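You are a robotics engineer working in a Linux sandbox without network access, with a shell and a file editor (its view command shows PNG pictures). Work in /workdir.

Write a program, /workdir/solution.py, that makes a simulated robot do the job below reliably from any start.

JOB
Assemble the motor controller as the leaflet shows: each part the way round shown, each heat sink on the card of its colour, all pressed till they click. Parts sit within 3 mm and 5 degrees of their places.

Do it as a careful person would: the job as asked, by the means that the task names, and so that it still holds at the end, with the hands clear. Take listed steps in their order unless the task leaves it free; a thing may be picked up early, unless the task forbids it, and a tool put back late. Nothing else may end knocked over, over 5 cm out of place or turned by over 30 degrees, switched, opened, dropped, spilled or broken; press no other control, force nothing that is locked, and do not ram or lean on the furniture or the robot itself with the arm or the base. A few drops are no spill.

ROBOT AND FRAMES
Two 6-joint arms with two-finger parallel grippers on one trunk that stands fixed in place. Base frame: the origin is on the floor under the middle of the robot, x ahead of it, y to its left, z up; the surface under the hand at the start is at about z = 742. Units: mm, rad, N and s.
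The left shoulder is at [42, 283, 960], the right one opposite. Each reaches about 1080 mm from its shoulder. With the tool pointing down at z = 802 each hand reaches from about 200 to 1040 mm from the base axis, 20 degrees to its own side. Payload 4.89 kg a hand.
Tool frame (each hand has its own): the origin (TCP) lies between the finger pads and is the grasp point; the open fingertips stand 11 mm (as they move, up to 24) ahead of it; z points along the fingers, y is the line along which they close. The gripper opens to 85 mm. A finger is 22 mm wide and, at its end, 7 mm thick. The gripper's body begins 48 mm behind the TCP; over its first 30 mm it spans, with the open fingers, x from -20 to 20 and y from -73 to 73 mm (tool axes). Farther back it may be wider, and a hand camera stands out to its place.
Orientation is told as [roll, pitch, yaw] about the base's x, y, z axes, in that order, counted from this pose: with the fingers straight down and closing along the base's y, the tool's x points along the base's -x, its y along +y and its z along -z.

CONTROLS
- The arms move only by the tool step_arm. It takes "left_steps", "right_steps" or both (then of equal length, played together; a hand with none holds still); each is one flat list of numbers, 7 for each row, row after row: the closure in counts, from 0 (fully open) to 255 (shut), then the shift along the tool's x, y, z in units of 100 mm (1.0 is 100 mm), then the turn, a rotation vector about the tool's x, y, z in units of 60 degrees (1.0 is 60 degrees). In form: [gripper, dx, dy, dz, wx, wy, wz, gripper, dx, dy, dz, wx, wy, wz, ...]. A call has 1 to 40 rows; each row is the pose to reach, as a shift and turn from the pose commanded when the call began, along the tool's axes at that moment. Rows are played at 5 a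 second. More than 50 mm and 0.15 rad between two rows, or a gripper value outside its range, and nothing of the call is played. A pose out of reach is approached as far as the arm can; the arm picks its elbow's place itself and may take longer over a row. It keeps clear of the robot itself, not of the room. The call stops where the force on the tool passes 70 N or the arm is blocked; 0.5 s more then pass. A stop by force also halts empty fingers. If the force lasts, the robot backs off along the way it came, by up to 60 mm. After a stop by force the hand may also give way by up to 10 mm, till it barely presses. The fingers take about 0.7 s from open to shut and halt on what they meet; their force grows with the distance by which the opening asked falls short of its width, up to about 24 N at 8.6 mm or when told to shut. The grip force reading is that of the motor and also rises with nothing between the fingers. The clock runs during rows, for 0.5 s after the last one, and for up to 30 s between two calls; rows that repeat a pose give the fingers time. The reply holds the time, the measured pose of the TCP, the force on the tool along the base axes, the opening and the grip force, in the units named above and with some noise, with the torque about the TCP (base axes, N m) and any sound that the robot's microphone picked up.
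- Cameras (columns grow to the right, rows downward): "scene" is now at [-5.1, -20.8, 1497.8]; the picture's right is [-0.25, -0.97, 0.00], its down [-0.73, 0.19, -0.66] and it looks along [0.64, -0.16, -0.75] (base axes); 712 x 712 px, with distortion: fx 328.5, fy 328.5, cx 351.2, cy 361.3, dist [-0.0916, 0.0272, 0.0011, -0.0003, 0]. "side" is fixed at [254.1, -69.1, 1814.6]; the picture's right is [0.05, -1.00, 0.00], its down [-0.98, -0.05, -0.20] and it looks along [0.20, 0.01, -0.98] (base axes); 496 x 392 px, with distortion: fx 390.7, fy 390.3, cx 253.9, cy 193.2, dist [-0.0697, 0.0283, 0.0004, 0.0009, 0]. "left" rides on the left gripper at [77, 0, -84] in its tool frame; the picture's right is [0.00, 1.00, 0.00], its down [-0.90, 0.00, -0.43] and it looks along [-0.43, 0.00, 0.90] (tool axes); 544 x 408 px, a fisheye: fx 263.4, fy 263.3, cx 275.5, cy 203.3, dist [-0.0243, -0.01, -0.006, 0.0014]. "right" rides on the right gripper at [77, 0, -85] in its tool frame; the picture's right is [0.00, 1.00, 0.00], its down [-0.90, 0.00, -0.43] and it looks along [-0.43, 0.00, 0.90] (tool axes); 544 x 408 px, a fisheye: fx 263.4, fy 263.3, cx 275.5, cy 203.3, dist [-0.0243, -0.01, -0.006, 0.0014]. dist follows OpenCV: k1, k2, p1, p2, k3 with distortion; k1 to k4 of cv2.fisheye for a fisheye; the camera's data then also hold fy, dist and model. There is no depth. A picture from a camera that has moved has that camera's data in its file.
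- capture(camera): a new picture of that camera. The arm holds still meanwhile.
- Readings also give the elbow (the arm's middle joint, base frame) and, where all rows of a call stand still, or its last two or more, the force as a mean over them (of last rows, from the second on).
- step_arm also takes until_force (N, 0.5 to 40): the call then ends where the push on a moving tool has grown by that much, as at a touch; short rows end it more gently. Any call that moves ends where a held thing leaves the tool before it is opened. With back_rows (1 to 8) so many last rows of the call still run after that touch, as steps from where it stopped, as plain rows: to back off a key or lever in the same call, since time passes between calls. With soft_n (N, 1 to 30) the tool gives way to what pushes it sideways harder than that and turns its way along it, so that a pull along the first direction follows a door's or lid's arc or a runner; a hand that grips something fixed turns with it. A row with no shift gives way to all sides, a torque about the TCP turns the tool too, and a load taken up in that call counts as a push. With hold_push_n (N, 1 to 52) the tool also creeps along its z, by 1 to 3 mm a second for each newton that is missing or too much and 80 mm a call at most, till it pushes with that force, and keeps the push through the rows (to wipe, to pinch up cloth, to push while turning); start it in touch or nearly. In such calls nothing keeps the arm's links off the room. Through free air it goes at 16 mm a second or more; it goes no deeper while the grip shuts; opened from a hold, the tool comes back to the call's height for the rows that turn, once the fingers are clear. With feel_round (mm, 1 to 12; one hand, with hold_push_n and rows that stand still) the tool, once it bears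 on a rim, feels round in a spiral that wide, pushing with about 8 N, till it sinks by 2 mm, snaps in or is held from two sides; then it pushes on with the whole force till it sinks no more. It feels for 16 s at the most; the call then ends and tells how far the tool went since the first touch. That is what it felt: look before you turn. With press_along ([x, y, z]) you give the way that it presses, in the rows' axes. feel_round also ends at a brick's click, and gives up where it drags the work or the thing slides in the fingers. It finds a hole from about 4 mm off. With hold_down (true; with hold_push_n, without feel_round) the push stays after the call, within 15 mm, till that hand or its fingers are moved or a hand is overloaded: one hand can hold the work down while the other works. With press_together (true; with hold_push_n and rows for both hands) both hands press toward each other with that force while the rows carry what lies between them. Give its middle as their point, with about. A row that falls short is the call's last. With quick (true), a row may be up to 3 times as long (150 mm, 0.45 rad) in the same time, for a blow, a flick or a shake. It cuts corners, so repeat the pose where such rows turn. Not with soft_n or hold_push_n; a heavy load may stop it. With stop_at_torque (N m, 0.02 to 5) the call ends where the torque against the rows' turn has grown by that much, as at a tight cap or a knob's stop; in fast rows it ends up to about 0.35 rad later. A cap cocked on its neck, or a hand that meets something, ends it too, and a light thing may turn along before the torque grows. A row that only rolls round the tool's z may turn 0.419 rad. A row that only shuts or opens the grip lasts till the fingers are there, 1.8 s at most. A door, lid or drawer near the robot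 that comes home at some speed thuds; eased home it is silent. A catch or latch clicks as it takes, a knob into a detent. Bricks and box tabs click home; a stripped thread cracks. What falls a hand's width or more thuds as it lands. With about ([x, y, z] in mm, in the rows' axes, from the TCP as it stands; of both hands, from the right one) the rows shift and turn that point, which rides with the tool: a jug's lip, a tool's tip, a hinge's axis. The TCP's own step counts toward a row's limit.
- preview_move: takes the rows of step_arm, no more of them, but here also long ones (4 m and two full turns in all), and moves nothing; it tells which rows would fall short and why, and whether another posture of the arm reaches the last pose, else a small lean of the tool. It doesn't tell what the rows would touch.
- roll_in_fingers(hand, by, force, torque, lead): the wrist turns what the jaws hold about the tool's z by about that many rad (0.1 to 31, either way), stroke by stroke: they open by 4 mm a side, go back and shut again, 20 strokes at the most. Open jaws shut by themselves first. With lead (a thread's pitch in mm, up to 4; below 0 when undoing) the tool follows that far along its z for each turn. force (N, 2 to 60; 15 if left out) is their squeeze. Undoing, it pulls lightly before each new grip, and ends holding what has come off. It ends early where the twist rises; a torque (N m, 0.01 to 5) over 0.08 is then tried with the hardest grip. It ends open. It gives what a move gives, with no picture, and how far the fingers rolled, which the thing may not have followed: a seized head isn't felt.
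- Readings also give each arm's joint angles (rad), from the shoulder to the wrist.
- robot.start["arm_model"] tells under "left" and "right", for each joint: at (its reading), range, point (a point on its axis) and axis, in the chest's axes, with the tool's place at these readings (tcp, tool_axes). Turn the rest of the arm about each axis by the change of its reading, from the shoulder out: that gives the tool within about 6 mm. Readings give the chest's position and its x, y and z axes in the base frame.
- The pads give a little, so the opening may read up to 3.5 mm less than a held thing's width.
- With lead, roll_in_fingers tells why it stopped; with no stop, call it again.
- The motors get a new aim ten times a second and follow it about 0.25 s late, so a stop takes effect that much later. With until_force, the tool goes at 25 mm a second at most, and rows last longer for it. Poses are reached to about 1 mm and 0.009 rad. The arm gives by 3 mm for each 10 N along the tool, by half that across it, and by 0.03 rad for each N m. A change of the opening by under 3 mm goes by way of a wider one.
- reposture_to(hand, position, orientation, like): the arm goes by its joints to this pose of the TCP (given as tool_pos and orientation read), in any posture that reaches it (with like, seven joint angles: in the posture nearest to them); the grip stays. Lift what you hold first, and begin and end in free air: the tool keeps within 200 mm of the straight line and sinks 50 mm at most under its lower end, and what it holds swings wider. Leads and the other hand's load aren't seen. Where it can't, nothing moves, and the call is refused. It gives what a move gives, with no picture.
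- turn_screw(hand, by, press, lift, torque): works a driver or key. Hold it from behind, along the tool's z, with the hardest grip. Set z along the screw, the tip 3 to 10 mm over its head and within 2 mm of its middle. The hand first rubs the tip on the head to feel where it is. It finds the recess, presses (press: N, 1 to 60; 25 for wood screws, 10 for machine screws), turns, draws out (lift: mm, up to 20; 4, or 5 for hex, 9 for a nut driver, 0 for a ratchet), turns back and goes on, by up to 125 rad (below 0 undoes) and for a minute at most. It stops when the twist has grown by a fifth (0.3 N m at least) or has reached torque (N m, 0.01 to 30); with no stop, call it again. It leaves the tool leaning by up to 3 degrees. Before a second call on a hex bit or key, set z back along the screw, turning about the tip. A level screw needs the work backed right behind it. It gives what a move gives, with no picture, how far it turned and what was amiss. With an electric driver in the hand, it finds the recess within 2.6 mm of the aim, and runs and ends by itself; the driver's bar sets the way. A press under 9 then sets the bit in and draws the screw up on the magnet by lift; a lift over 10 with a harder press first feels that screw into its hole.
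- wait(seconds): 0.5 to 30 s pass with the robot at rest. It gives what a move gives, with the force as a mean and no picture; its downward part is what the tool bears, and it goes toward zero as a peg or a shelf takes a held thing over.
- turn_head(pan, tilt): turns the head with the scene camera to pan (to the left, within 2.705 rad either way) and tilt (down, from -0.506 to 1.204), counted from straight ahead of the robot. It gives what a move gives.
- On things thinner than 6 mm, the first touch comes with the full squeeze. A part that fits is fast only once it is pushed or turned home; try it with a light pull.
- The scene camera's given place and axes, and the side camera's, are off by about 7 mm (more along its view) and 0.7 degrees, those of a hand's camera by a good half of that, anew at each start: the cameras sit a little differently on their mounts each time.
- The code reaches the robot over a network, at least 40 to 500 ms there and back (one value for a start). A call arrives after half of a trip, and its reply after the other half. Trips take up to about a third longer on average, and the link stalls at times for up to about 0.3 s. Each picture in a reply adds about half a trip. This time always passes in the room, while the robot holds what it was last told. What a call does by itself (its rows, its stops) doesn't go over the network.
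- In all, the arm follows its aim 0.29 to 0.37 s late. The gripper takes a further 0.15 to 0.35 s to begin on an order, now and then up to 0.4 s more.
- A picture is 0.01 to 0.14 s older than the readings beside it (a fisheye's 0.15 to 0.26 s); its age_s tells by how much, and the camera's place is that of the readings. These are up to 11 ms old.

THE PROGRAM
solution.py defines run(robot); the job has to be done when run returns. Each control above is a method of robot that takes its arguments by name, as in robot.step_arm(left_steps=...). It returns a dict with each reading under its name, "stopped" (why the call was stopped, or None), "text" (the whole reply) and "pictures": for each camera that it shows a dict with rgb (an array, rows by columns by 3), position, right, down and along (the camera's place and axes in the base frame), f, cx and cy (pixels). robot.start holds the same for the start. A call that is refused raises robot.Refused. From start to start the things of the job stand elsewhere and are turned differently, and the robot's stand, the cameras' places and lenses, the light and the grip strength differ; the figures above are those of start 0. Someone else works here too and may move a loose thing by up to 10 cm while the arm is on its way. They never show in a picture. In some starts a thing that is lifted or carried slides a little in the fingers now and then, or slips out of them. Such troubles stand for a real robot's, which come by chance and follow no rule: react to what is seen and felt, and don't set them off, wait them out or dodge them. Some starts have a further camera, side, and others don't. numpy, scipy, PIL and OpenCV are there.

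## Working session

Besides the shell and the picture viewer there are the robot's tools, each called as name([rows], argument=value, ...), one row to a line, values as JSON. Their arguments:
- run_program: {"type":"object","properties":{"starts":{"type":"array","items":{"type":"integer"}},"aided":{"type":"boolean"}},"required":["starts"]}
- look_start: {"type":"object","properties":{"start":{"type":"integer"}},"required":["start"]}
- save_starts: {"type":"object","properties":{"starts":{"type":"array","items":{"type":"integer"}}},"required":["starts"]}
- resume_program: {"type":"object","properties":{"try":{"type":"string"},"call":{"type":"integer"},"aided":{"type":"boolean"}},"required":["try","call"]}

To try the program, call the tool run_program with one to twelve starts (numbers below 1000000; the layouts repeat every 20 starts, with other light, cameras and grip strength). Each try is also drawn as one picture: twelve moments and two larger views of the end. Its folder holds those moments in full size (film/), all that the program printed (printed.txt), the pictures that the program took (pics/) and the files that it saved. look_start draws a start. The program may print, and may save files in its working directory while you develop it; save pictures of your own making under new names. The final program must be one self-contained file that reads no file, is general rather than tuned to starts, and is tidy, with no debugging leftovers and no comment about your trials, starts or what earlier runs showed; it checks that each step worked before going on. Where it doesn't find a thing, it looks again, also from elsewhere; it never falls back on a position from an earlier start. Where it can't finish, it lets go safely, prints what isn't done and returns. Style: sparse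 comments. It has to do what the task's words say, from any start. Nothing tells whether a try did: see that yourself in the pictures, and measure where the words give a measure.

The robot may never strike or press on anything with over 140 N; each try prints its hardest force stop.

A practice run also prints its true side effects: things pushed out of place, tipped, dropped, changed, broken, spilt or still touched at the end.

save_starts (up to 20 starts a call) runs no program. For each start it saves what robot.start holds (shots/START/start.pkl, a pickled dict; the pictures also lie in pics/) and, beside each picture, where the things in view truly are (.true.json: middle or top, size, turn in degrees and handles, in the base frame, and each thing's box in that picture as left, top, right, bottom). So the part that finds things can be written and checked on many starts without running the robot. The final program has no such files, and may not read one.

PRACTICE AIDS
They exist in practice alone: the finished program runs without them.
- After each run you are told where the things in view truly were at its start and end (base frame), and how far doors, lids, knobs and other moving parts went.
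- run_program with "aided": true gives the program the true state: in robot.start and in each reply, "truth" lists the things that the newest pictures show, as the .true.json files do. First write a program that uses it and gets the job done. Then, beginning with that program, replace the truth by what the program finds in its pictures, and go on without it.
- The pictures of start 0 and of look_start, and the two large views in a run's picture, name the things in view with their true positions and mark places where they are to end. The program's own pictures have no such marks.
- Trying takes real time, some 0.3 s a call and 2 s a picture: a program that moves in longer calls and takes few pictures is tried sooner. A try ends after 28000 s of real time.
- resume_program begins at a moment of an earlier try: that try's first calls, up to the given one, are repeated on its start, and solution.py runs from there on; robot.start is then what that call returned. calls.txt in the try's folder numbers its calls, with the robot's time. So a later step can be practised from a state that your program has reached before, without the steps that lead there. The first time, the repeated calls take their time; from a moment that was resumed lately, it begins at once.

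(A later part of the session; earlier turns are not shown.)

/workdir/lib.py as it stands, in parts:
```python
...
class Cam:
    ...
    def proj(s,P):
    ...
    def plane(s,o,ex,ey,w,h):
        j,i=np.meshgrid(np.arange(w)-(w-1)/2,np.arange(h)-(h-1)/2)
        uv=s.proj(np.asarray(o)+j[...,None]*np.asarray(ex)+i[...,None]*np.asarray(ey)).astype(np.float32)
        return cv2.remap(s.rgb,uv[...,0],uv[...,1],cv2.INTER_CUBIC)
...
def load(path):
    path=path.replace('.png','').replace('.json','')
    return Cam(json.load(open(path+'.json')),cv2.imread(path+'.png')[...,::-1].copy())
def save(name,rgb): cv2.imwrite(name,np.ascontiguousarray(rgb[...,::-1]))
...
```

View /workdir/v/a.png

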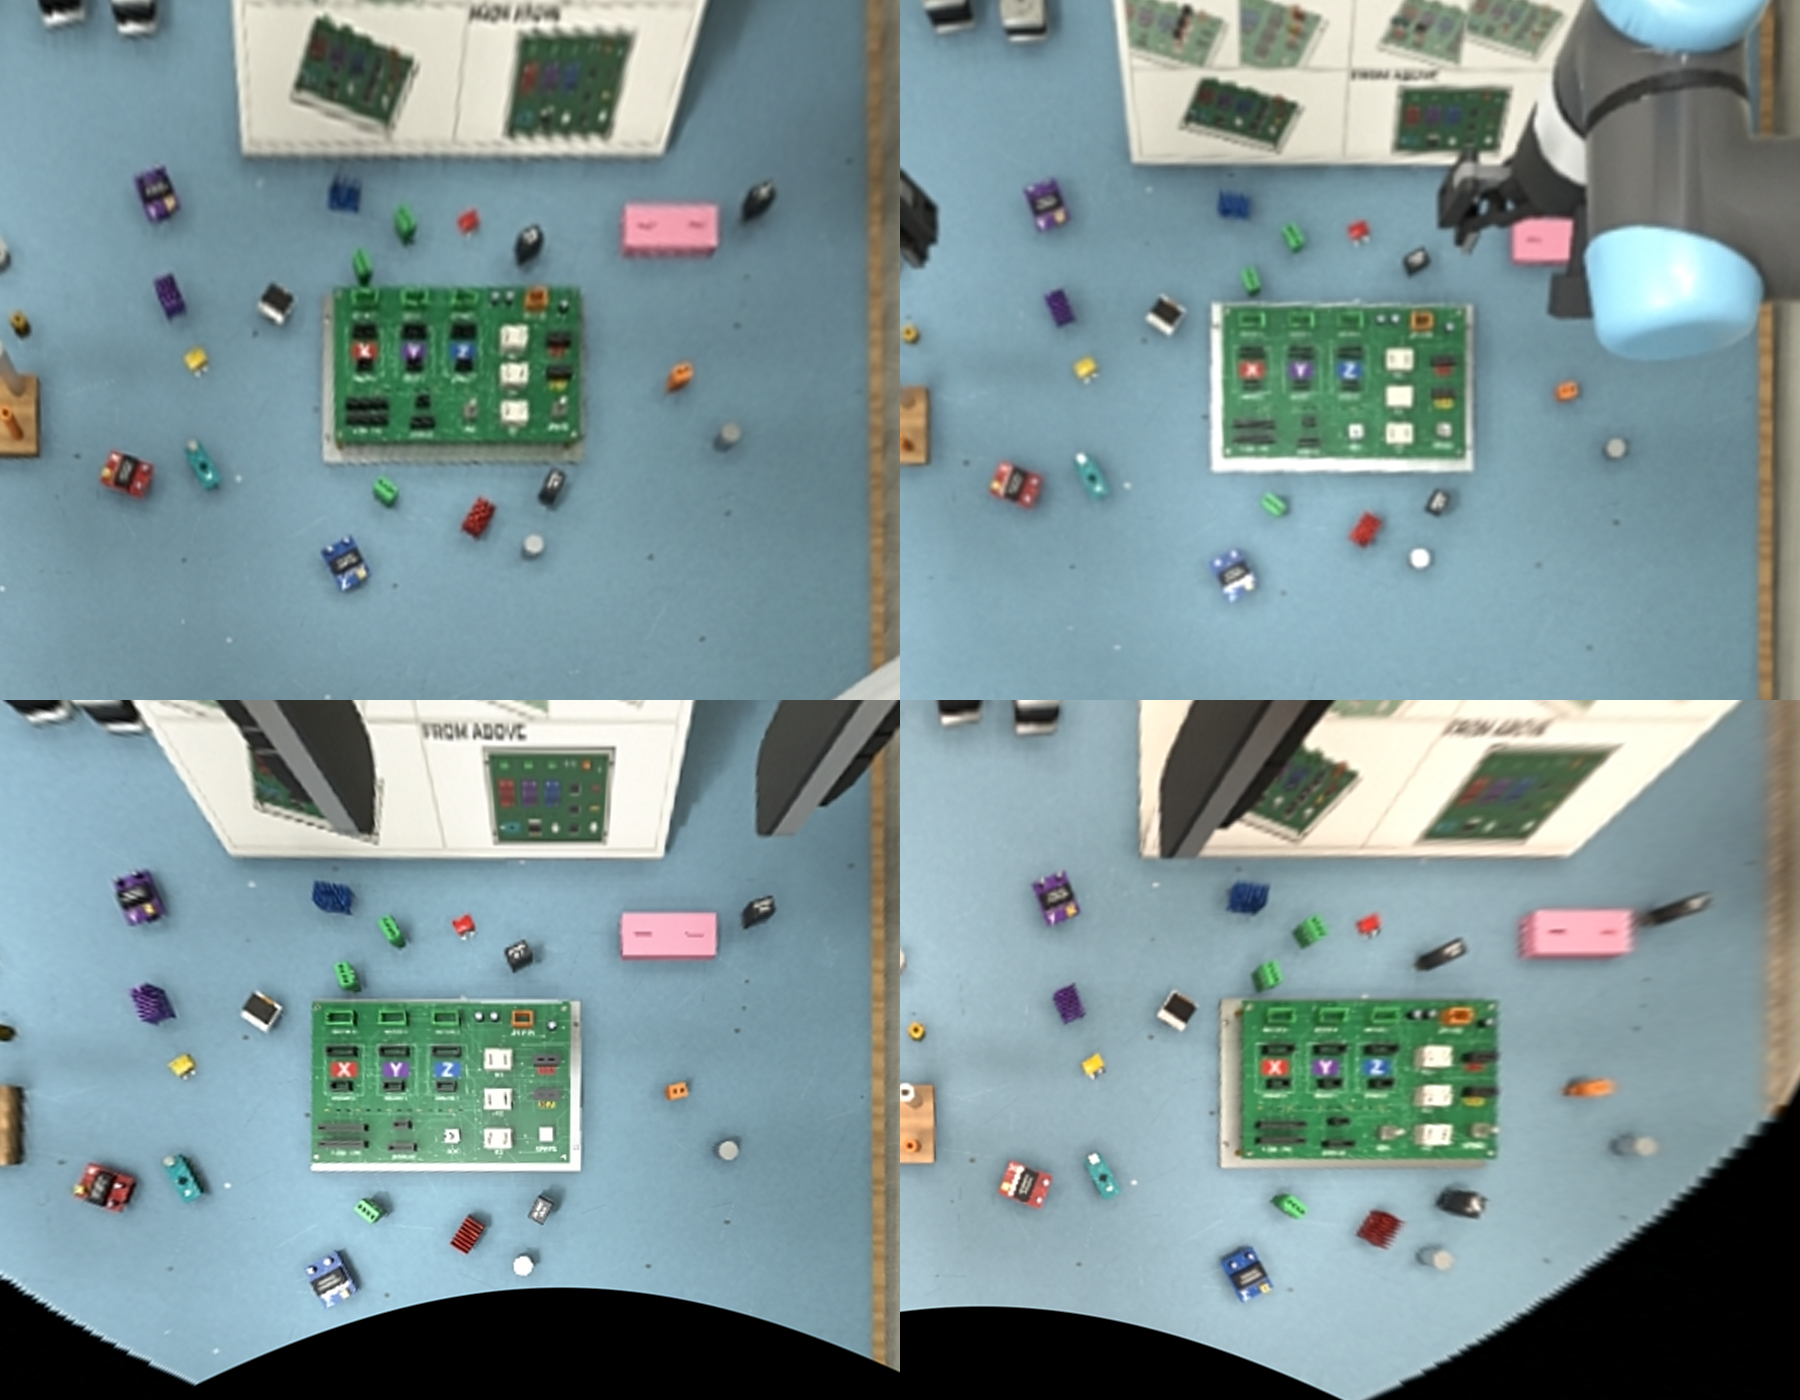

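```bash
cd /workdir; python3 - <<'E'
from lib import *
sc=load('shots/0/pics/000_scene'); sd=load('shots/0/pics/000_side'); r=load('shots/0/pics/000_right')
for t in range(10,60,3):
    a=np.radians(t); up=np.array([np.sin(a),0,np.cos(a)])
    o=np.array([793,-150,742])+up*150
    print(t,sc.proj(np.array([793,66,742])+up*np.array([[250],[300],[350]])).round().tolist(), r.proj(np.array([793,-364,742])+up*200).round())
E
```

```text
10 [[247.0, 269.0], [242.0, 252.0], [238.0, 234.0]] [203. 345.]
13 [[247.0, 268.0], [242.0, 250.0], [238.0, 232.0]] [205. 347.]
16 [[247.0, 266.0], [243.0, 249.0], [239.0, 230.0]] [207. 350.]
19 [[247.0, 265.0], [243.0, 248.0], [239.0, 230.0]] [208. 351.]
22 [[247.0, 264.0], [243.0, 247.0], [239.0, 229.0]] [210. 353.]
25 [[247.0, 264.0], [244.0, 246.0], [240.0, 229.0]] [211. 354.]
28 [[248.0, 263.0], [244.0, 246.0], [240.0, 229.0]] [213. 354.]
31 [[248.0, 263.0], [245.0, 246.0], [241.0, 229.0]] [214. 354.]
34 [[248.0, 263.0], [245.0, 247.0], [242.0, 230.0]] [215. 354.]
37 [[249.0, 264.0], [246.0, 247.0], [242.0, 231.0]] [217. 354.]
40 [[249.0, 264.0], [246.0, 248.0], [243.0, 232.0]] [218. 353.]
43 [[250.0, 265.0], [247.0, 249.0], [244.0, 234.0]] [219. 352.]
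46 [[250.0, 266.0], [247.0, 251.0], [245.0, 236.0]] [220. 351.]
49 [[251.0, 267.0], [248.0, 252.0], [246.0, 238.0]] [221. 350.]
52 [[251.0, 268.0], [249.0, 254.0], [246.0, 240.0]] [222. 349.]
55 [[252.0, 270.0], [250.0, 256.0], [247.0, 243.0]] [223. 347.]
58 [[252.0, 271.0], [250.0, 258.0], [248.0, 245.0]] [224. 345.]
```

```bash
cd /workdir; python3 - <<'E'
from lib import *
cs=[load('shots/0/pics/000_'+n) for n in ['scene','side','right']]
rows=[]
for t in (20,30,40):
    a=np.radians(t); up=np.array([np.sin(a),0,np.cos(a)])
    o=np.array([793,-150,742])+up*150
    rows.append(np.hstack([c.plane(o,[0,-1,0],-up,500,360) for c in cs]))
save('v/a.png',np.vstack(rows))
E
```

```text
(no output)
```

View /workdir/v/a.png

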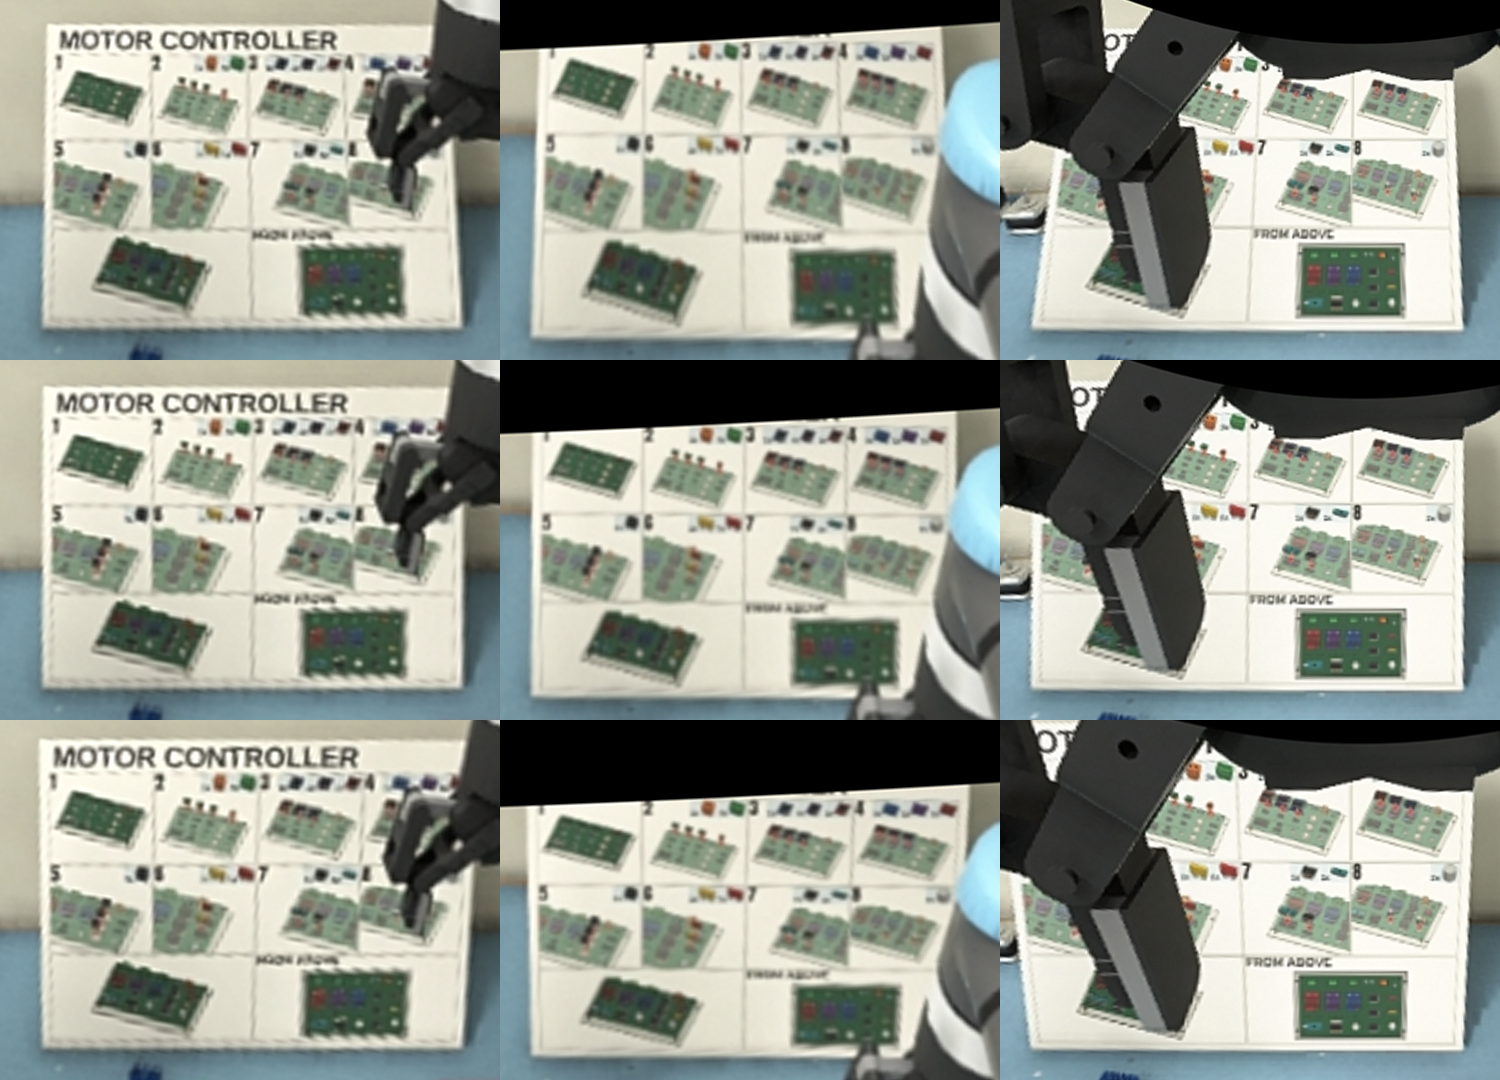

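```bash
cd /workdir; cat > mot.py <<'E'
import numpy as np, cv2
from scipy.spatial.transform import Rotation as Rot
R0=np.diag([-1.,1.,-1.])
def rpy2R(o): return Rot.from_euler('xyz',o).as_matrix()@R0
def deg(r=0,p=0,y=0): return rpy2R(np.radians([r,p,y]))
class Arm:
    def __init__(s,robot,name):
        s.robot=robot; s.name=name; s.grip=0; s.take(robot.start)
    def take(s,r):
        n=s.name; s.last=r
        s.p=np.array(r[n+'_tool_pos'],float); s.R=rpy2R(r[n+'_orientation']); s.w=r[n+'_width']; s.F=np.array(r[n+'_wrist_force']); s.q=r[n+'_joint angles']
        return r
    def go(s,p=None,R=None,grip=None,step=40,hold=1,**kw):
        p=s.p if p is None else np.array(p,float); R=s.R if R is None else R
        if grip is not None: s.grip=grip
        d=s.R.T@(p-s.p); w=Rot.from_matrix(s.R.T@R).as_rotvec()
        n=int(max(1,np.ceil(np.linalg.norm(d)/step),np.ceil(np.linalg.norm(w)/0.14)))
        rows=[]
        for i in list(range(1,n+1))+[n]*hold:
            rows+=[s.grip,*(d*i/n/100),*(w*i/n/np.radians(60))]
        return s.take(s.robot.step_arm(**{s.name+'_steps':[float(x) for x in rows]},**kw))
    def cam_to(s,c,R):
        return s.go(np.array(c)-R@np.array([77,0,-85.]),R)
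    def snap(s):
        return s.robot.capture(camera=s.name)
E
cat mot.py > solution.py; cat >> solution.py <<'E'
def run(robot):
    A=Arm(robot,'right'); L=Arm(robot,'left')
    r=L.go(L.p+[-50,200,0]); print(r['text']); print({k:(list(v) if k=='pictures' else v) for k,v in r.items()})
    up=np.array([.5,0,.866]); n=np.array([-.866,0,.5]); o=np.array([793,0,742.])
    R=deg(0,-34.5,0)
    for h,ys in ((215,(10,-95,-200,-305)),(130,(-305,-200,-95,10)),(50,(-50,-262))):
        for y in ys:
            r=A.cam_to(o+up*h+[0,y,0]+n*150,R); print(A.p,A.q,list(r.get('pictures',{})))
            if 'right' not in r.get('pictures',{}): A.snap()
    A.go([600,-200,1000],deg())
    R=deg(0,25.5,0)
    for c in ([565,-148,980],[565,-148,900],[600,-80,890],[600,-210,890],[525,-210,890],[525,-80,890]):
        r=A.cam_to(c,R); print(A.p,A.q,r['stopped'])
        if 'right' not in r.get('pictures',{}): A.snap()
    for c in ([377,-42],[445,-81],[421,-173],[447,-243],[385,-225],[558,-371],[475,100],[582,105],[640,38],[715,-167],[715,-368]):
        r=A.cam_to(c+[890],R); print(A.p,A.q,r['stopped'])
        if 'right' not in r.get('pictures',{}): A.snap()
    r=A.go([600,-200,1000],deg()); print(r['text'])
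    r=A.snap(); print(r['text'])
E
```

```text
(no output)
```

run_program(starts=[0], aided=true)

```text
start 0: the program ran to its end; ended at 65 s after 58 calls; force stops 9, the hardest at 89 N; side effects: none; picture: runs/002_start0/film.png
truly, at the start (base frame, mm): red driver card middle [466.0, 174.0, 750.0], turned 159.0 degrees; red heat sink middle [421.0, -173.0, 750.0], turned -33.0 degrees; purple driver card middle [744.0, 144.0, 750.0], turned -69.0 degrees; purple heat sink middle [641.0, 131.0, 750.0], turned 22.0 degrees; blue driver card middle [377.0, -42.0, 750.0], turned -62.0 degrees; blue heat sink middle [745.0, -42.0, 750.0], turned 82.0 degrees; green terminal block middle [445.0, -81.0, 752.0], turned 51.0 degrees; green terminal block middle [666.0, -59.0, 752.0], turned -160.0 degrees; green terminal block middle [710.0, -100.0, 752.0], turned 30.0 degrees; orange terminal block middle [558.0, -371.0, 752.0], turned 103.0 degrees; black relay middle [727.0, -447.0, 756.0], turned -72.0 degrees; black relay middle [447.0, -243.0, 756.0], turned -28.0 degrees; black relay middle [684.0, -222.0, 756.0], turned -63.0 degrees; red blade fuse middle [720.0, -167.0, 744.0], turned 115.0 degrees; yellow blade fuse middle [582.0, 105.0, 744.0], turned 123.0 degrees; processor module middle [475.0, 100.0, 749.0], turned -152.0 degrees
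truly, at the end (base frame, mm): red driver card middle [466.0, 174.0, 750.0], turned 159.0 degrees; red heat sink middle [421.0, -173.0, 750.0], turned -33.0 degrees; purple driver card middle [744.0, 144.0, 750.0], turned -69.0 degrees; purple heat sink middle [641.0, 131.0, 750.0], turned 22.0 degrees; blue driver card middle [377.0, -42.0, 750.0], turned -62.0 degrees; blue heat sink middle [745.0, -42.0, 750.0], turned 82.0 degrees; green terminal block middle [445.0, -81.0, 752.0], turned 51.0 degrees; green terminal block middle [666.0, -59.0, 752.0], turned -160.0 degrees; green terminal block middle [710.0, -100.0, 752.0], turned 30.0 degrees; orange terminal block middle [558.0, -371.0, 752.0], turned 103.0 degrees; black relay middle [727.0, -447.0, 756.0], turned -72.0 degrees; black relay middle [447.0, -245.0, 756.0], turned -29.0 degrees; black relay middle [684.0, -222.0, 756.0], turned -63.0 degrees; red blade fuse middle [720.0, -167.0, 744.0], turned 115.0 degrees; yellow blade fuse middle [582.0, 105.0, 744.0], turned 123.0 degrees; processor module middle [475.0, 100.0, 749.0], turned -152.0 degrees
he force on the tool passed its limit at 71 N (the readings are from after the stop); the commanded pose is now the measured one
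[478.2 -81.  779.3] [0.358, 0.588, 0.0, 1.759, 1.932, 1.415, 0.325] None
[ 453.8 -173.2  781.1] [0.216, 0.471, 0.0, 1.958, 1.993, 1.478, 0.201] None
[ 479.7 -243.4  780.2] [0.08, 0.468, 0.0, 1.965, 1.988, 1.536, 0.077] None
[ 418.9 -226.2  781.2] [0.126, 0.377, 0.0, 2.119, 2.056, 1.515, 0.106] None
[ 589.7 -370.   779.8] [-0.133, 0.613, 0.0, 1.707, 1.876, 1.632, -0.122] None
[ 571.2 -270.4  776.7] [0.035, 0.616, 0.0, 1.712, 1.883, 1.58, 0.047] stopped in row 5 (right hand): the force on the tool passed its limit at 80 N (the readings are from after the stop); the commanded pose is now the measured one
[ 573.3 -237.   772.1] [0.099, 0.651, 0.0, 1.662, 1.852, 1.581, 0.117] stopped in row 4 (right hand): the force on the tool passed its limit at 76 N (the readings are from after the stop); the commanded pose is now the measured one
[ 573.7 -237.4  772.4] [0.103, 0.66, 0.0, 1.646, 1.831, 1.593, 0.133] stopped in row 3 (right hand): the force on the tool passed its limit at 71 N (the readings are from after the stop); the commanded pose is now the measured one
[ 602.1 -229.9  774.6] [0.101, 0.714, 0.0, 1.536, 1.765, 1.571, 0.122] stopped in row 3 (right hand): the force on the tool passed its limit at 73 N (the readings are from after the stop); the commanded pose is now the measured one
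[ 618.6 -251.6  777.8] [0.061, 0.744, 0.0, 1.471, 1.696, 1.571, -0.012] stopped in row 3 (right hand): the force on the tool passed its limit at 88 N (the readings are from after the stop); the commanded pose is now the measured one
time: 64.8
left_tool_pos: [518.6, 418.3, 1068.5]
left_orientation: [0.0, 0.0, 0.0]
left_wrist_force: [-0.8, 0.4, -1.0]
left_torque: [0.0, 0.02, -0.02]
left_width: 85.1
left_grip_force: 0.1
left_joint angles: [-0.293, -0.11, 0.0, 1.866, 1.756, 1.571, -0.293]
left_elbow: [16.9, 401.1, 1384.3]
right_tool_pos: [599.7, -197.4, 999.0]
right_orientation: [-0.005, -0.002, -0.009]
right_wrist_force: [0.1, 0.0, 0.8]
right_torque: [0.03, 0.01, -0.02]
right_width: 85.0
right_grip_force: 0.1
right_joint angles: [0.162, 0.236, 0.0, 1.679, 1.916, 1.576, 0.169]
right_elbow: [158.3, -397.6, 1373.7]
right joints allow a turn about the tool's z of: [2.793, -3.142]
chest position: [0.1, 0.0, 960.1]
chest axes: [[1.0, 0.0, -0.0001], [0.0, 1.0, 0.0], [0.0001, 0.0, 1.0]]
head pan, tilt: [-0.251, 0.848]
stops so far: 9, the hardest at 89 N
taken
```

```bash
cd /workdir; ls runs/002_start0 runs/002_start0/pics | head -90; head -c 5000 runs/002_start0/printed.txt; head -20 runs/002_start0/calls.txt
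```

```text
runs/002_start0:
calls.txt
film
film.png
pics
printed.txt
solution.py

runs/002_start0/pics:
000_left.json
000_left.png
000_right.json
000_right.png
000_scene.json
000_scene.png
000_side.json
000_side.png
004_right.json
004_right.png
006_right.json
006_right.png
008_right.json
008_right.png
011_right.json
011_right.png
013_right.json
013_right.png
015_right.json
015_right.png
018_right.json
018_right.png
020_right.json
020_right.png
022_right.json
022_right.png
025_right.json
025_right.png
028_right.json
028_right.png
031_right.json
031_right.png
033_right.json
033_right.png
036_right.json
036_right.png
038_right.json
038_right.png
040_right.json
040_right.png
043_right.json
043_right.png
045_right.json
045_right.png
047_right.json
047_right.png
050_right.json
050_right.png
052_right.json
052_right.png
054_right.json
054_right.png
057_right.json
057_right.png
059_right.json
059_right.png
061_right.json
061_right.png
064_right.json
064_right.png
066_right.json
066_right.png
068_right.json
068_right.png
time: 2.2
left_tool_pos: [518.5, 418.5, 1068.0]
left_orientation: [-0.002, 0.0, 0.0]
left_wrist_force: [0.6, -0.6, -0.3]
left_torque: [-0.01, -0.01, 0.01]
left_width: 85.1
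left_grip_force: 0.0
left_joint angles: [-0.295, -0.112, 0.0, 1.868, 1.756, 1.569, -0.295]
left_elbow: [17.2, 400.5, 1383.0]
right_tool_pos: [583.9, -262.0, 1059.2]
right_orientation: [0.0, 0.0, 0.0]
right_wrist_force: [0.7, -0.3, 0.4]
right_torque: [0.01, -0.02, 0.03]
right_width: 85.1
right_grip_force: 0.1
right_joint angles: [0.045, 0.11, 0.0, 1.669, 1.78, 1.571, 0.045]
right_elbow: [108.4, -409.6, 1382.8]
left joints allow a turn about the tool's z of: [2.618, -3.316]
chest position: [0.0, 0.0, 960.1]
chest axes: [[1.0, 0.0001, 0.0], [-0.0001, 1.0, 0.0], [0.0, 0.0, 1.0]]
head pan, tilt: [-0.251, 0.848]
{'stopped': None, 'text': "time: 2.2\nleft_tool_pos: [518.5, 418.5, 1068.0]\nleft_orientation: [-0.002, 0.0, 0.0]\nleft_wrist_force: [0.6, -0.6, -0.3]\nleft_torque: [-0.01, -0.01, 0.01]\nleft_width: 85.1\nleft_grip_force: 0.0\nleft_joint angles: [-0.295, -0.112, 0.0, 1.868, 1.756, 1.569, -0.295]\nleft_elbow: [17.2, 400.5, 1383.0]\nright_tool_pos: [583.9, -262.0, 1059.2]\nright_orientation: [0.0, 0.0, 0.0]\nright_wrist_force: [0.7, -0.3, 0.4]\nright_torque: [0.01, -0.02, 0.03]\nright_width: 85.1\nright_grip_force: 0.1\nright_joint angles: [0.045, 0.11, 0.0, 1.669, 1.78, 1.571, 0.045]\nright_elbow: [108.4, -409.6, 1382.8]\nleft joints allow a turn about the tool's z of: [2.618, -3.316]\nchest position: [0.0, 0.0, 960.1]\nchest axes: [[1.0, 0.0001, 0.0], [-0.0001, 1.0, 0.0], [0.0, 0.0, 1.0]]\nhead pan, tilt: [-0.251, 0.848]", 'time': 2.2, 'left_tool_pos': [518.5, 418.5, 1068.0], 'left_orientation': [-0.002, 0.0, 0.0], 'left_wrist_force': [0.6, -0.6, -0.3], 'left_torque': [-0.01, -0.01, 0.01], 'left_width': 85.1, 'left_grip_force': 0.0, 'left_joint angles': [-0.295, -0.112, 0.0, 1.868, 1.756, 1.569, -0.295], 'left_elbow': [17.2, 400.5, 1383.0], 'right_tool_pos': [583.9, -262.0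, 1059.2], 'right_orientation': [0.0, 0.0, 0.0], 'right_wrist_force': [0.7, -0.3, 0.4], 'right_torque': [0.01, -0.02, 0.03], 'right_width': 85.1, 'right_grip_force': 0.1, 'right_joint angles': [0.045, 0.11, 0.0, 1.669, 1.78, 1.571, 0.045], 'right_elbow': [108.4, -409.6, 1382.8], "left joints allow a turn about the tool's z of": [2.618, -3.316], 'chest position': [0.0, 0.0, 960.1], 'chest axes': [[1.0, 0.0001, 0.0], [-0.0001, 1.0, 0.0], [0.0, 0.0, 1.0]], 'head pan, tilt': [-0.251, 0.848], 'truth': [{'name': 'red driver card', 'centre': [466.0, 174.0, 750.0], 'size': [34.0, 44.0, 16.0], 'yaw': 159.0, 'tilt': 0, 'foot_top_z': [742.0, 758.0]}, {'name': 'red heat sink', 'centre': [421.0, -173.0, 750.0], 'size': [30.0, 20.0, 16.0], 'yaw': -33.0, 'tilt': 0, 'foot_top_z': [742.0, 758.0]}, {'name': 'purple driver card', 'centre': [744.0, 144.0, 750.0], 'size': [34.0, 44.0, 16.0], 'yaw': -69.0, 'tilt': 0, 'foot_top_z': [742.0, 758.0]}, {'name': 'purple heat sink', 'centre': [641.0, 131.0, 750.0], 'size': [30.0, 20.0, 16.0], 'yaw': 22.0, 'tilt': 0, 'foot_top_z': [742.0, 758.0]}, {'name': 'blue driver card', 'centre': [377.0, -42.0, 750.0], 'size': [34.0, 44.0, 16.0], 'yaw': -62.0, 'tilt': 0, 'foot_top_z': [742.0, 758.0]}, {'name': 'blue heat sink', 'centre': [745.0, -42.0, 750.0], 'size': [30.0, 20.0, 16.0], 'yaw': 82.0, 'tilt': 0, 'foot_top_z': [742.0, 758.0]}, {'name': 'green terminal block', 'centre': [445.0, -81.0, 752.0], 'size': [22.0, 13.0, 21.0], 'yaw': 51.0, 'tilt': 0, 'foot_top_z': [742.0, 763.0]}, {'name': 'green terminal block', 'centre': [666.0, -59.0, 752.0], 'size': [22.0, 13.0, 21.0], 'yaw': -160.0, 'tilt': 0, 'foot_top_z': [742.0, 763.0]}, {'name': 'green terminal block', 'centre': [710.0, -100.0, 752.0], 'size': [22.0, 13.0, 21.0], 'yaw': 30.0, 'tilt': 0, 'foot_top_z':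 [742.0, 763.0]}, {'name': 'orange terminal block', 'centre': [558.0, -371.0, 752.0], 'size': [16.0, 13.0, 21.0], 'yaw': 103.0, 'tilt': 0, 'foot_top_z': [742.0, 763.0]}, {'name': 'black relay', 'centre': [727.0, -447.0, 756.0], 'size': [22.0, 16.0, 28.0], 'yaw': -72.0, 'tilt': 0, 'foot_top_z': [742.0, 770.0]}, {'name': 'black relay', 'centre': [447.0, -243.0, 756.0], 'size': [22.0, 16.0, 28.0], 'yaw': -28.0, 'tilt': 0, 'foot_top_z': [742.0, 770.0]}, {'name': 'black relay', 'centre': [684.0, -222.0, 756.0], 'size': [22.0, 16.0, 28.0], 'yaw': -63.0, 'tilt': 0, 'foot_top_z': [742.0, 770.0]}, {'name': 'red blade fuse', 'centre': [720.0, -167.0, 744.0], 'size': [19.0, 5.0, 19.0], 'yaw': 115.0, 'tilt': 87, 'foot_top_z': [741.0, 747.0]}, {'name': 'yellow blade fuse', 'centre': [582.0, 105.0, 744.0], 'size': [19.0, 5.0, 19.0], 'yaw': 123.0, 'tilt': 87, 'foot_top_z': [741.0, 747.0]}, {'name': 'processor module', 'centre': [475.0, 100.0, 749.0], 'size': [46.0, 18.0, 14.0], 'yaw': -152.0, 'tilt': 0, 'foot_top_z': [742.0, 756.0]}], 'pictures': []}
[882.3   9.4 976.4] [0.394, 0.904, 0.0, 0.927, 2.398, 1.792, 0.33] []
[882.6 -94.3 977.2] [0.265, 0.778, 0.0, 1.161, 2.522, 1.719, 0.222] []
[ 881.7 -199.5  977.4] [1 2.2 s step_arm
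2 5.7 s step_arm
3 5.9 s capture
4 7.9 s step_arm
5 8.2 s capture
6 10.0 s step_arm
7 10.3 s capture
8 12.1 s step_arm
9 12.4 s capture
10 14.2 s step_arm
11 14.5 s capture
12 16.3 s step_arm
13 16.6 s capture
14 18.4 s step_arm
15 18.7 s capture
16 20.5 s step_arm
17 20.8 s capture
18 22.8 s step_arm
19 23.1 s capture
20 25.5 s step_arm
```

View /workdir/runs/002_start0/film.png

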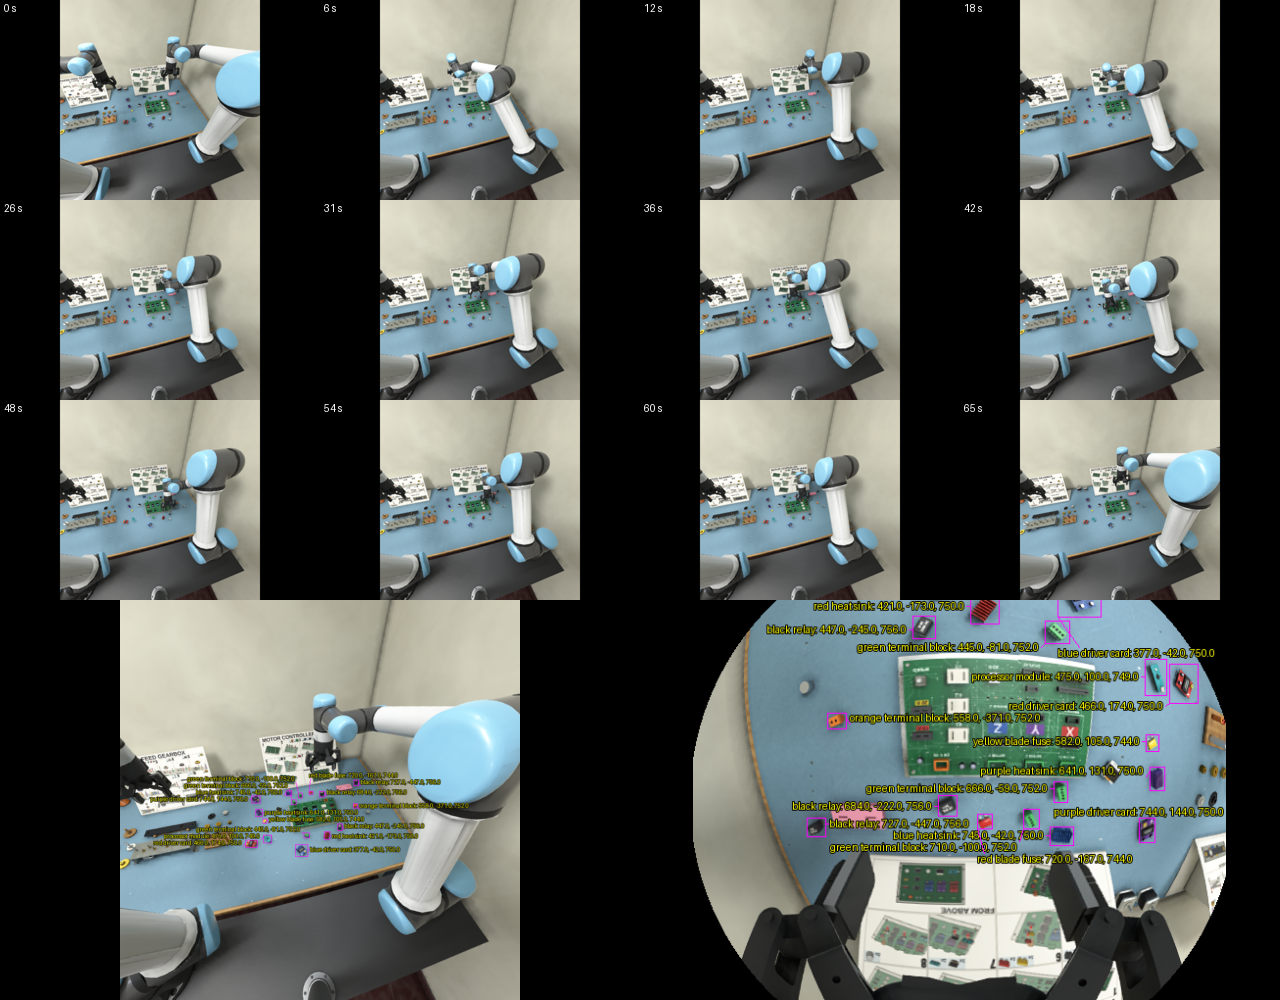

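```bash
cd /workdir; python3 - <<'E'
from lib import *
import glob
fs=sorted(glob.glob('runs/002_start0/pics/*_right.png'))[1:]
up=np.array([.5,0,.866]); o=np.array([793,0,742.])
T=[(h,y) for h,ys in ((220,(10,-95,-200,-305)),(135,(-305,-200,-95,10)),(45,(-50,-262))) for y in ys]
ims=[load(f).plane(o+up*h+[0,y,0],[0,-.2,0],-up*.2,640,520) for f,(h,y) in zip(fs,T)]
save('v/a.png',np.vstack([np.hstack(ims[0:2]),np.hstack(ims[2:4])]))
save('v/b.png',np.vstack([np.hstack([ims[7],ims[6]]),np.hstack([ims[5],ims[4]])]))
ims=[load(f).plane(o+up*h+[0,y,0],[0,-.15,0],-up*.15,900,680) for f,(h,y) in zip(fs[8:10],T[8:10])]
save('v/c.png',np.hstack(ims))
E
```

```text
(no output)
```

View /workdir/v/a.png

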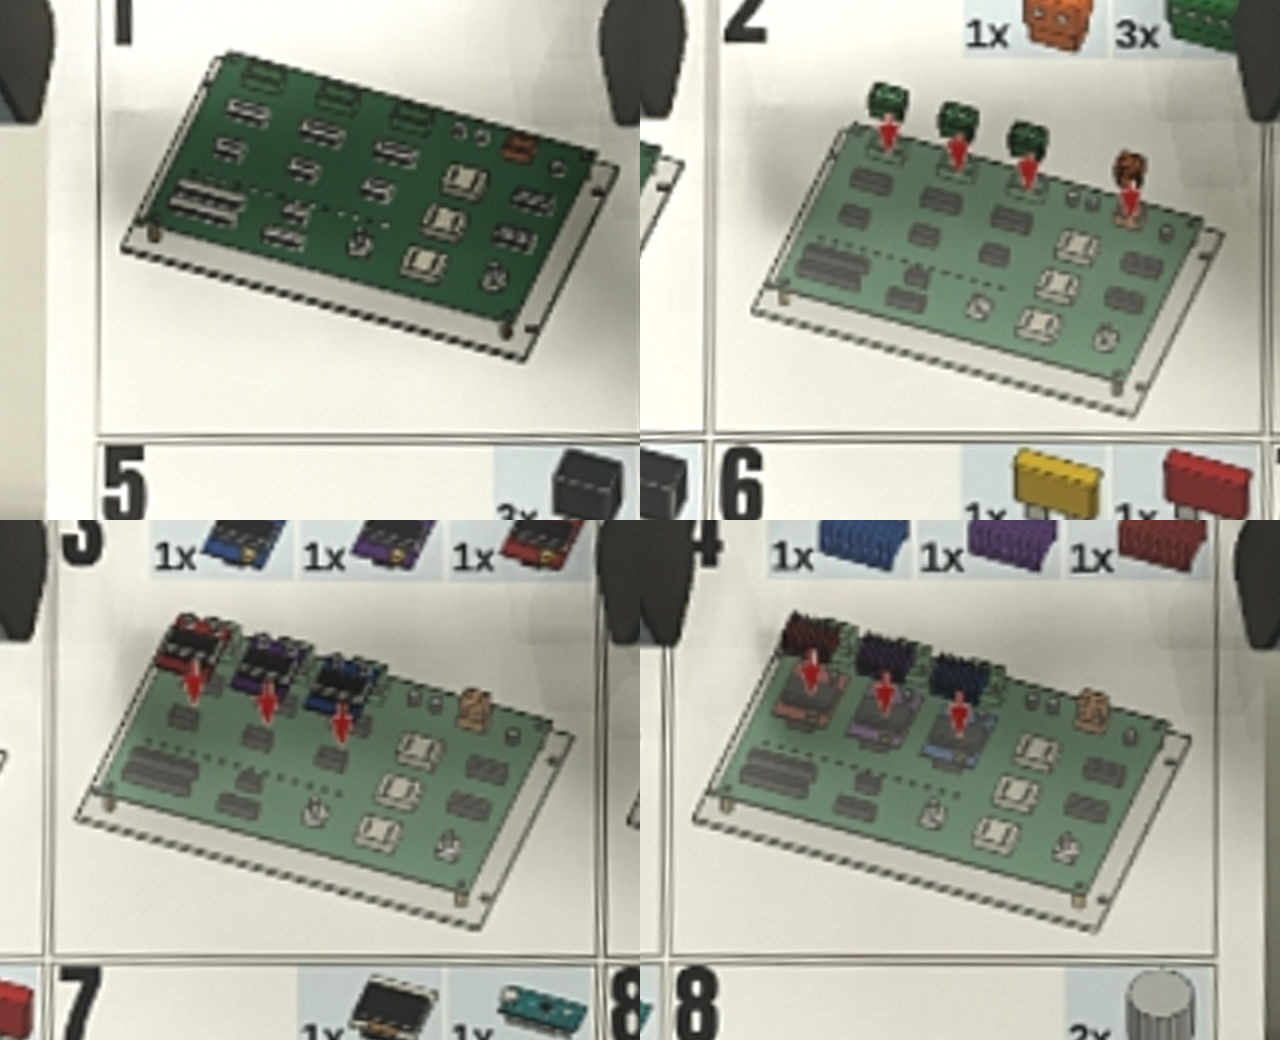

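View /workdir/v/b.png

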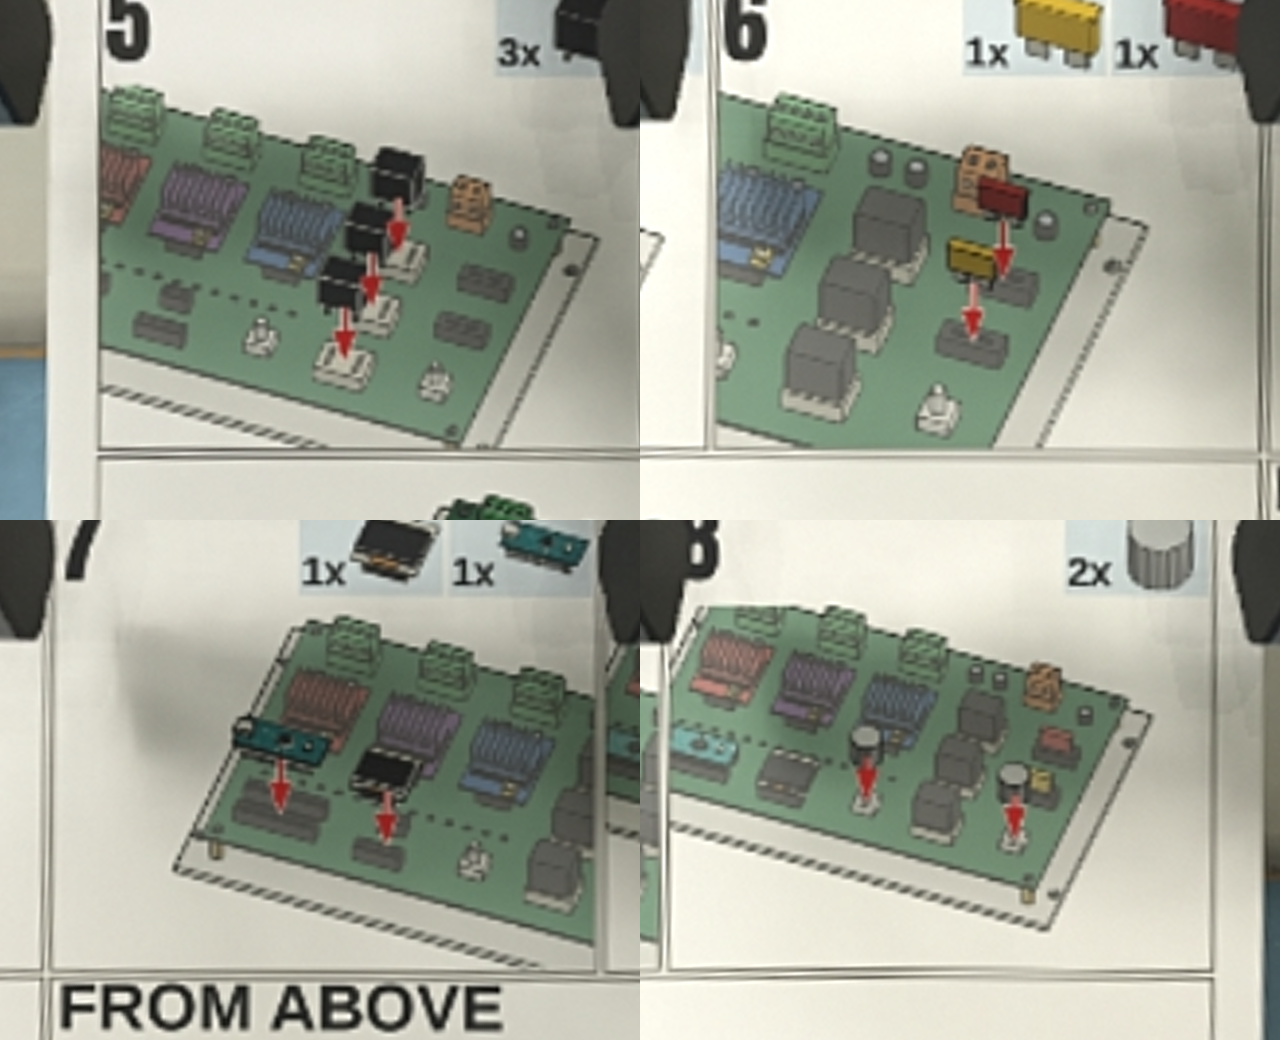

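View /workdir/v/c.png

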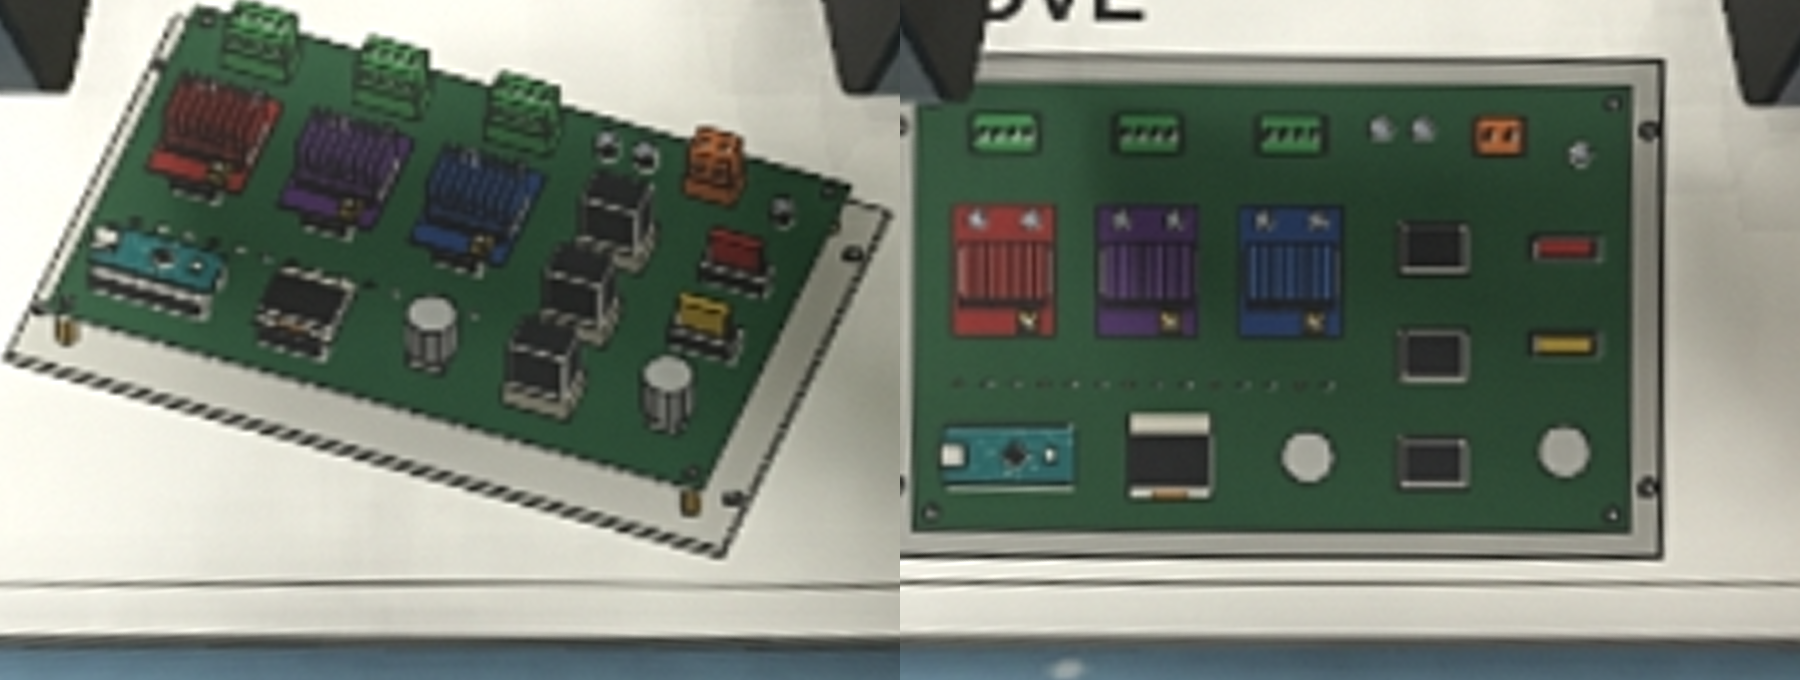

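```bash
cd /workdir; python3 - <<'E'
from lib import *
import glob
fs=sorted(glob.glob('runs/002_start0/pics/*_right.png'))[11:]
print(fs)
cs=[load(f) for f in fs]
for f,c in zip(fs,cs): print(f,c.pos)
up=lambda im:cv2.resize(im[::-1,::-1],None,fx=1.7,fy=1.7,interpolation=cv2.INTER_CUBIC)
save('v/a.png',np.vstack([np.hstack([up(c.rgb) for c in cs[0:2]]),np.hstack([up(c.rgb) for c in cs[2:4]])]))
save('v/b.png',np.vstack([np.hstack([up(c.rgb) for c in cs[6:8]]),np.hstack([up(c.rgb) for c in cs[9:11]])]))
E
```

```text
['runs/002_start0/pics/028_right.png', 'runs/002_start0/pics/031_right.png', 'runs/002_start0/pics/033_right.png', 'runs/002_start0/pics/036_right.png', 'runs/002_start0/pics/038_right.png', 'runs/002_start0/pics/040_right.png', 'runs/002_start0/pics/043_right.png', 'runs/002_start0/pics/045_right.png', 'runs/002_start0/pics/047_right.png', 'runs/002_start0/pics/050_right.png', 'runs/002_start0/pics/052_right.png', 'runs/002_start0/pics/054_right.png', 'runs/002_start0/pics/057_right.png', 'runs/002_start0/pics/059_right.png', 'runs/002_start0/pics/061_right.png', 'runs/002_start0/pics/064_right.png', 'runs/002_start0/pics/066_right.png', 'runs/002_start0/pics/068_right.png']
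runs/002_start0/pics/028_right.png [ 563.7 -148.7  980.3]
runs/002_start0/pics/031_right.png [ 565.2 -148.   899.3]
runs/002_start0/pics/033_right.png [ 582.  -105.1  896.1]
runs/002_start0/pics/036_right.png [ 587.9 -138.1  894.7]
runs/002_start0/pics/038_right.png [ 583.4 -137.5  894.2]
runs/002_start0/pics/040_right.png [523.6 -84.1 889.2]
runs/002_start0/pics/043_right.png [477.1 -80.8 889.5]
runs/002_start0/pics/045_right.png [444.7 -81.2 889.5]
runs/002_start0/pics/047_right.png [ 420.8 -172.6  891.1]
runs/002_start0/pics/050_right.png [ 446.7 -242.7  890.2]
runs/002_start0/pics/052_right.png [ 385.6 -226.5  890.9]
runs/002_start0/pics/054_right.png [ 556.6 -369.3  889.5]
runs/002_start0/pics/057_right.png [ 538.2 -268.   886.2]
runs/002_start0/pics/059_right.png [ 542.1 -231.6  883.5]
runs/002_start0/pics/061_right.png [ 543.5 -229.5  883.7]
runs/002_start0/pics/064_right.png [ 573.4 -223.4  885.5]
runs/002_start0/pics/066_right.png [ 592.8 -252.4  889.9]
runs/002_start0/pics/068_right.png [ 522.5 -196.3 1084. ]
```

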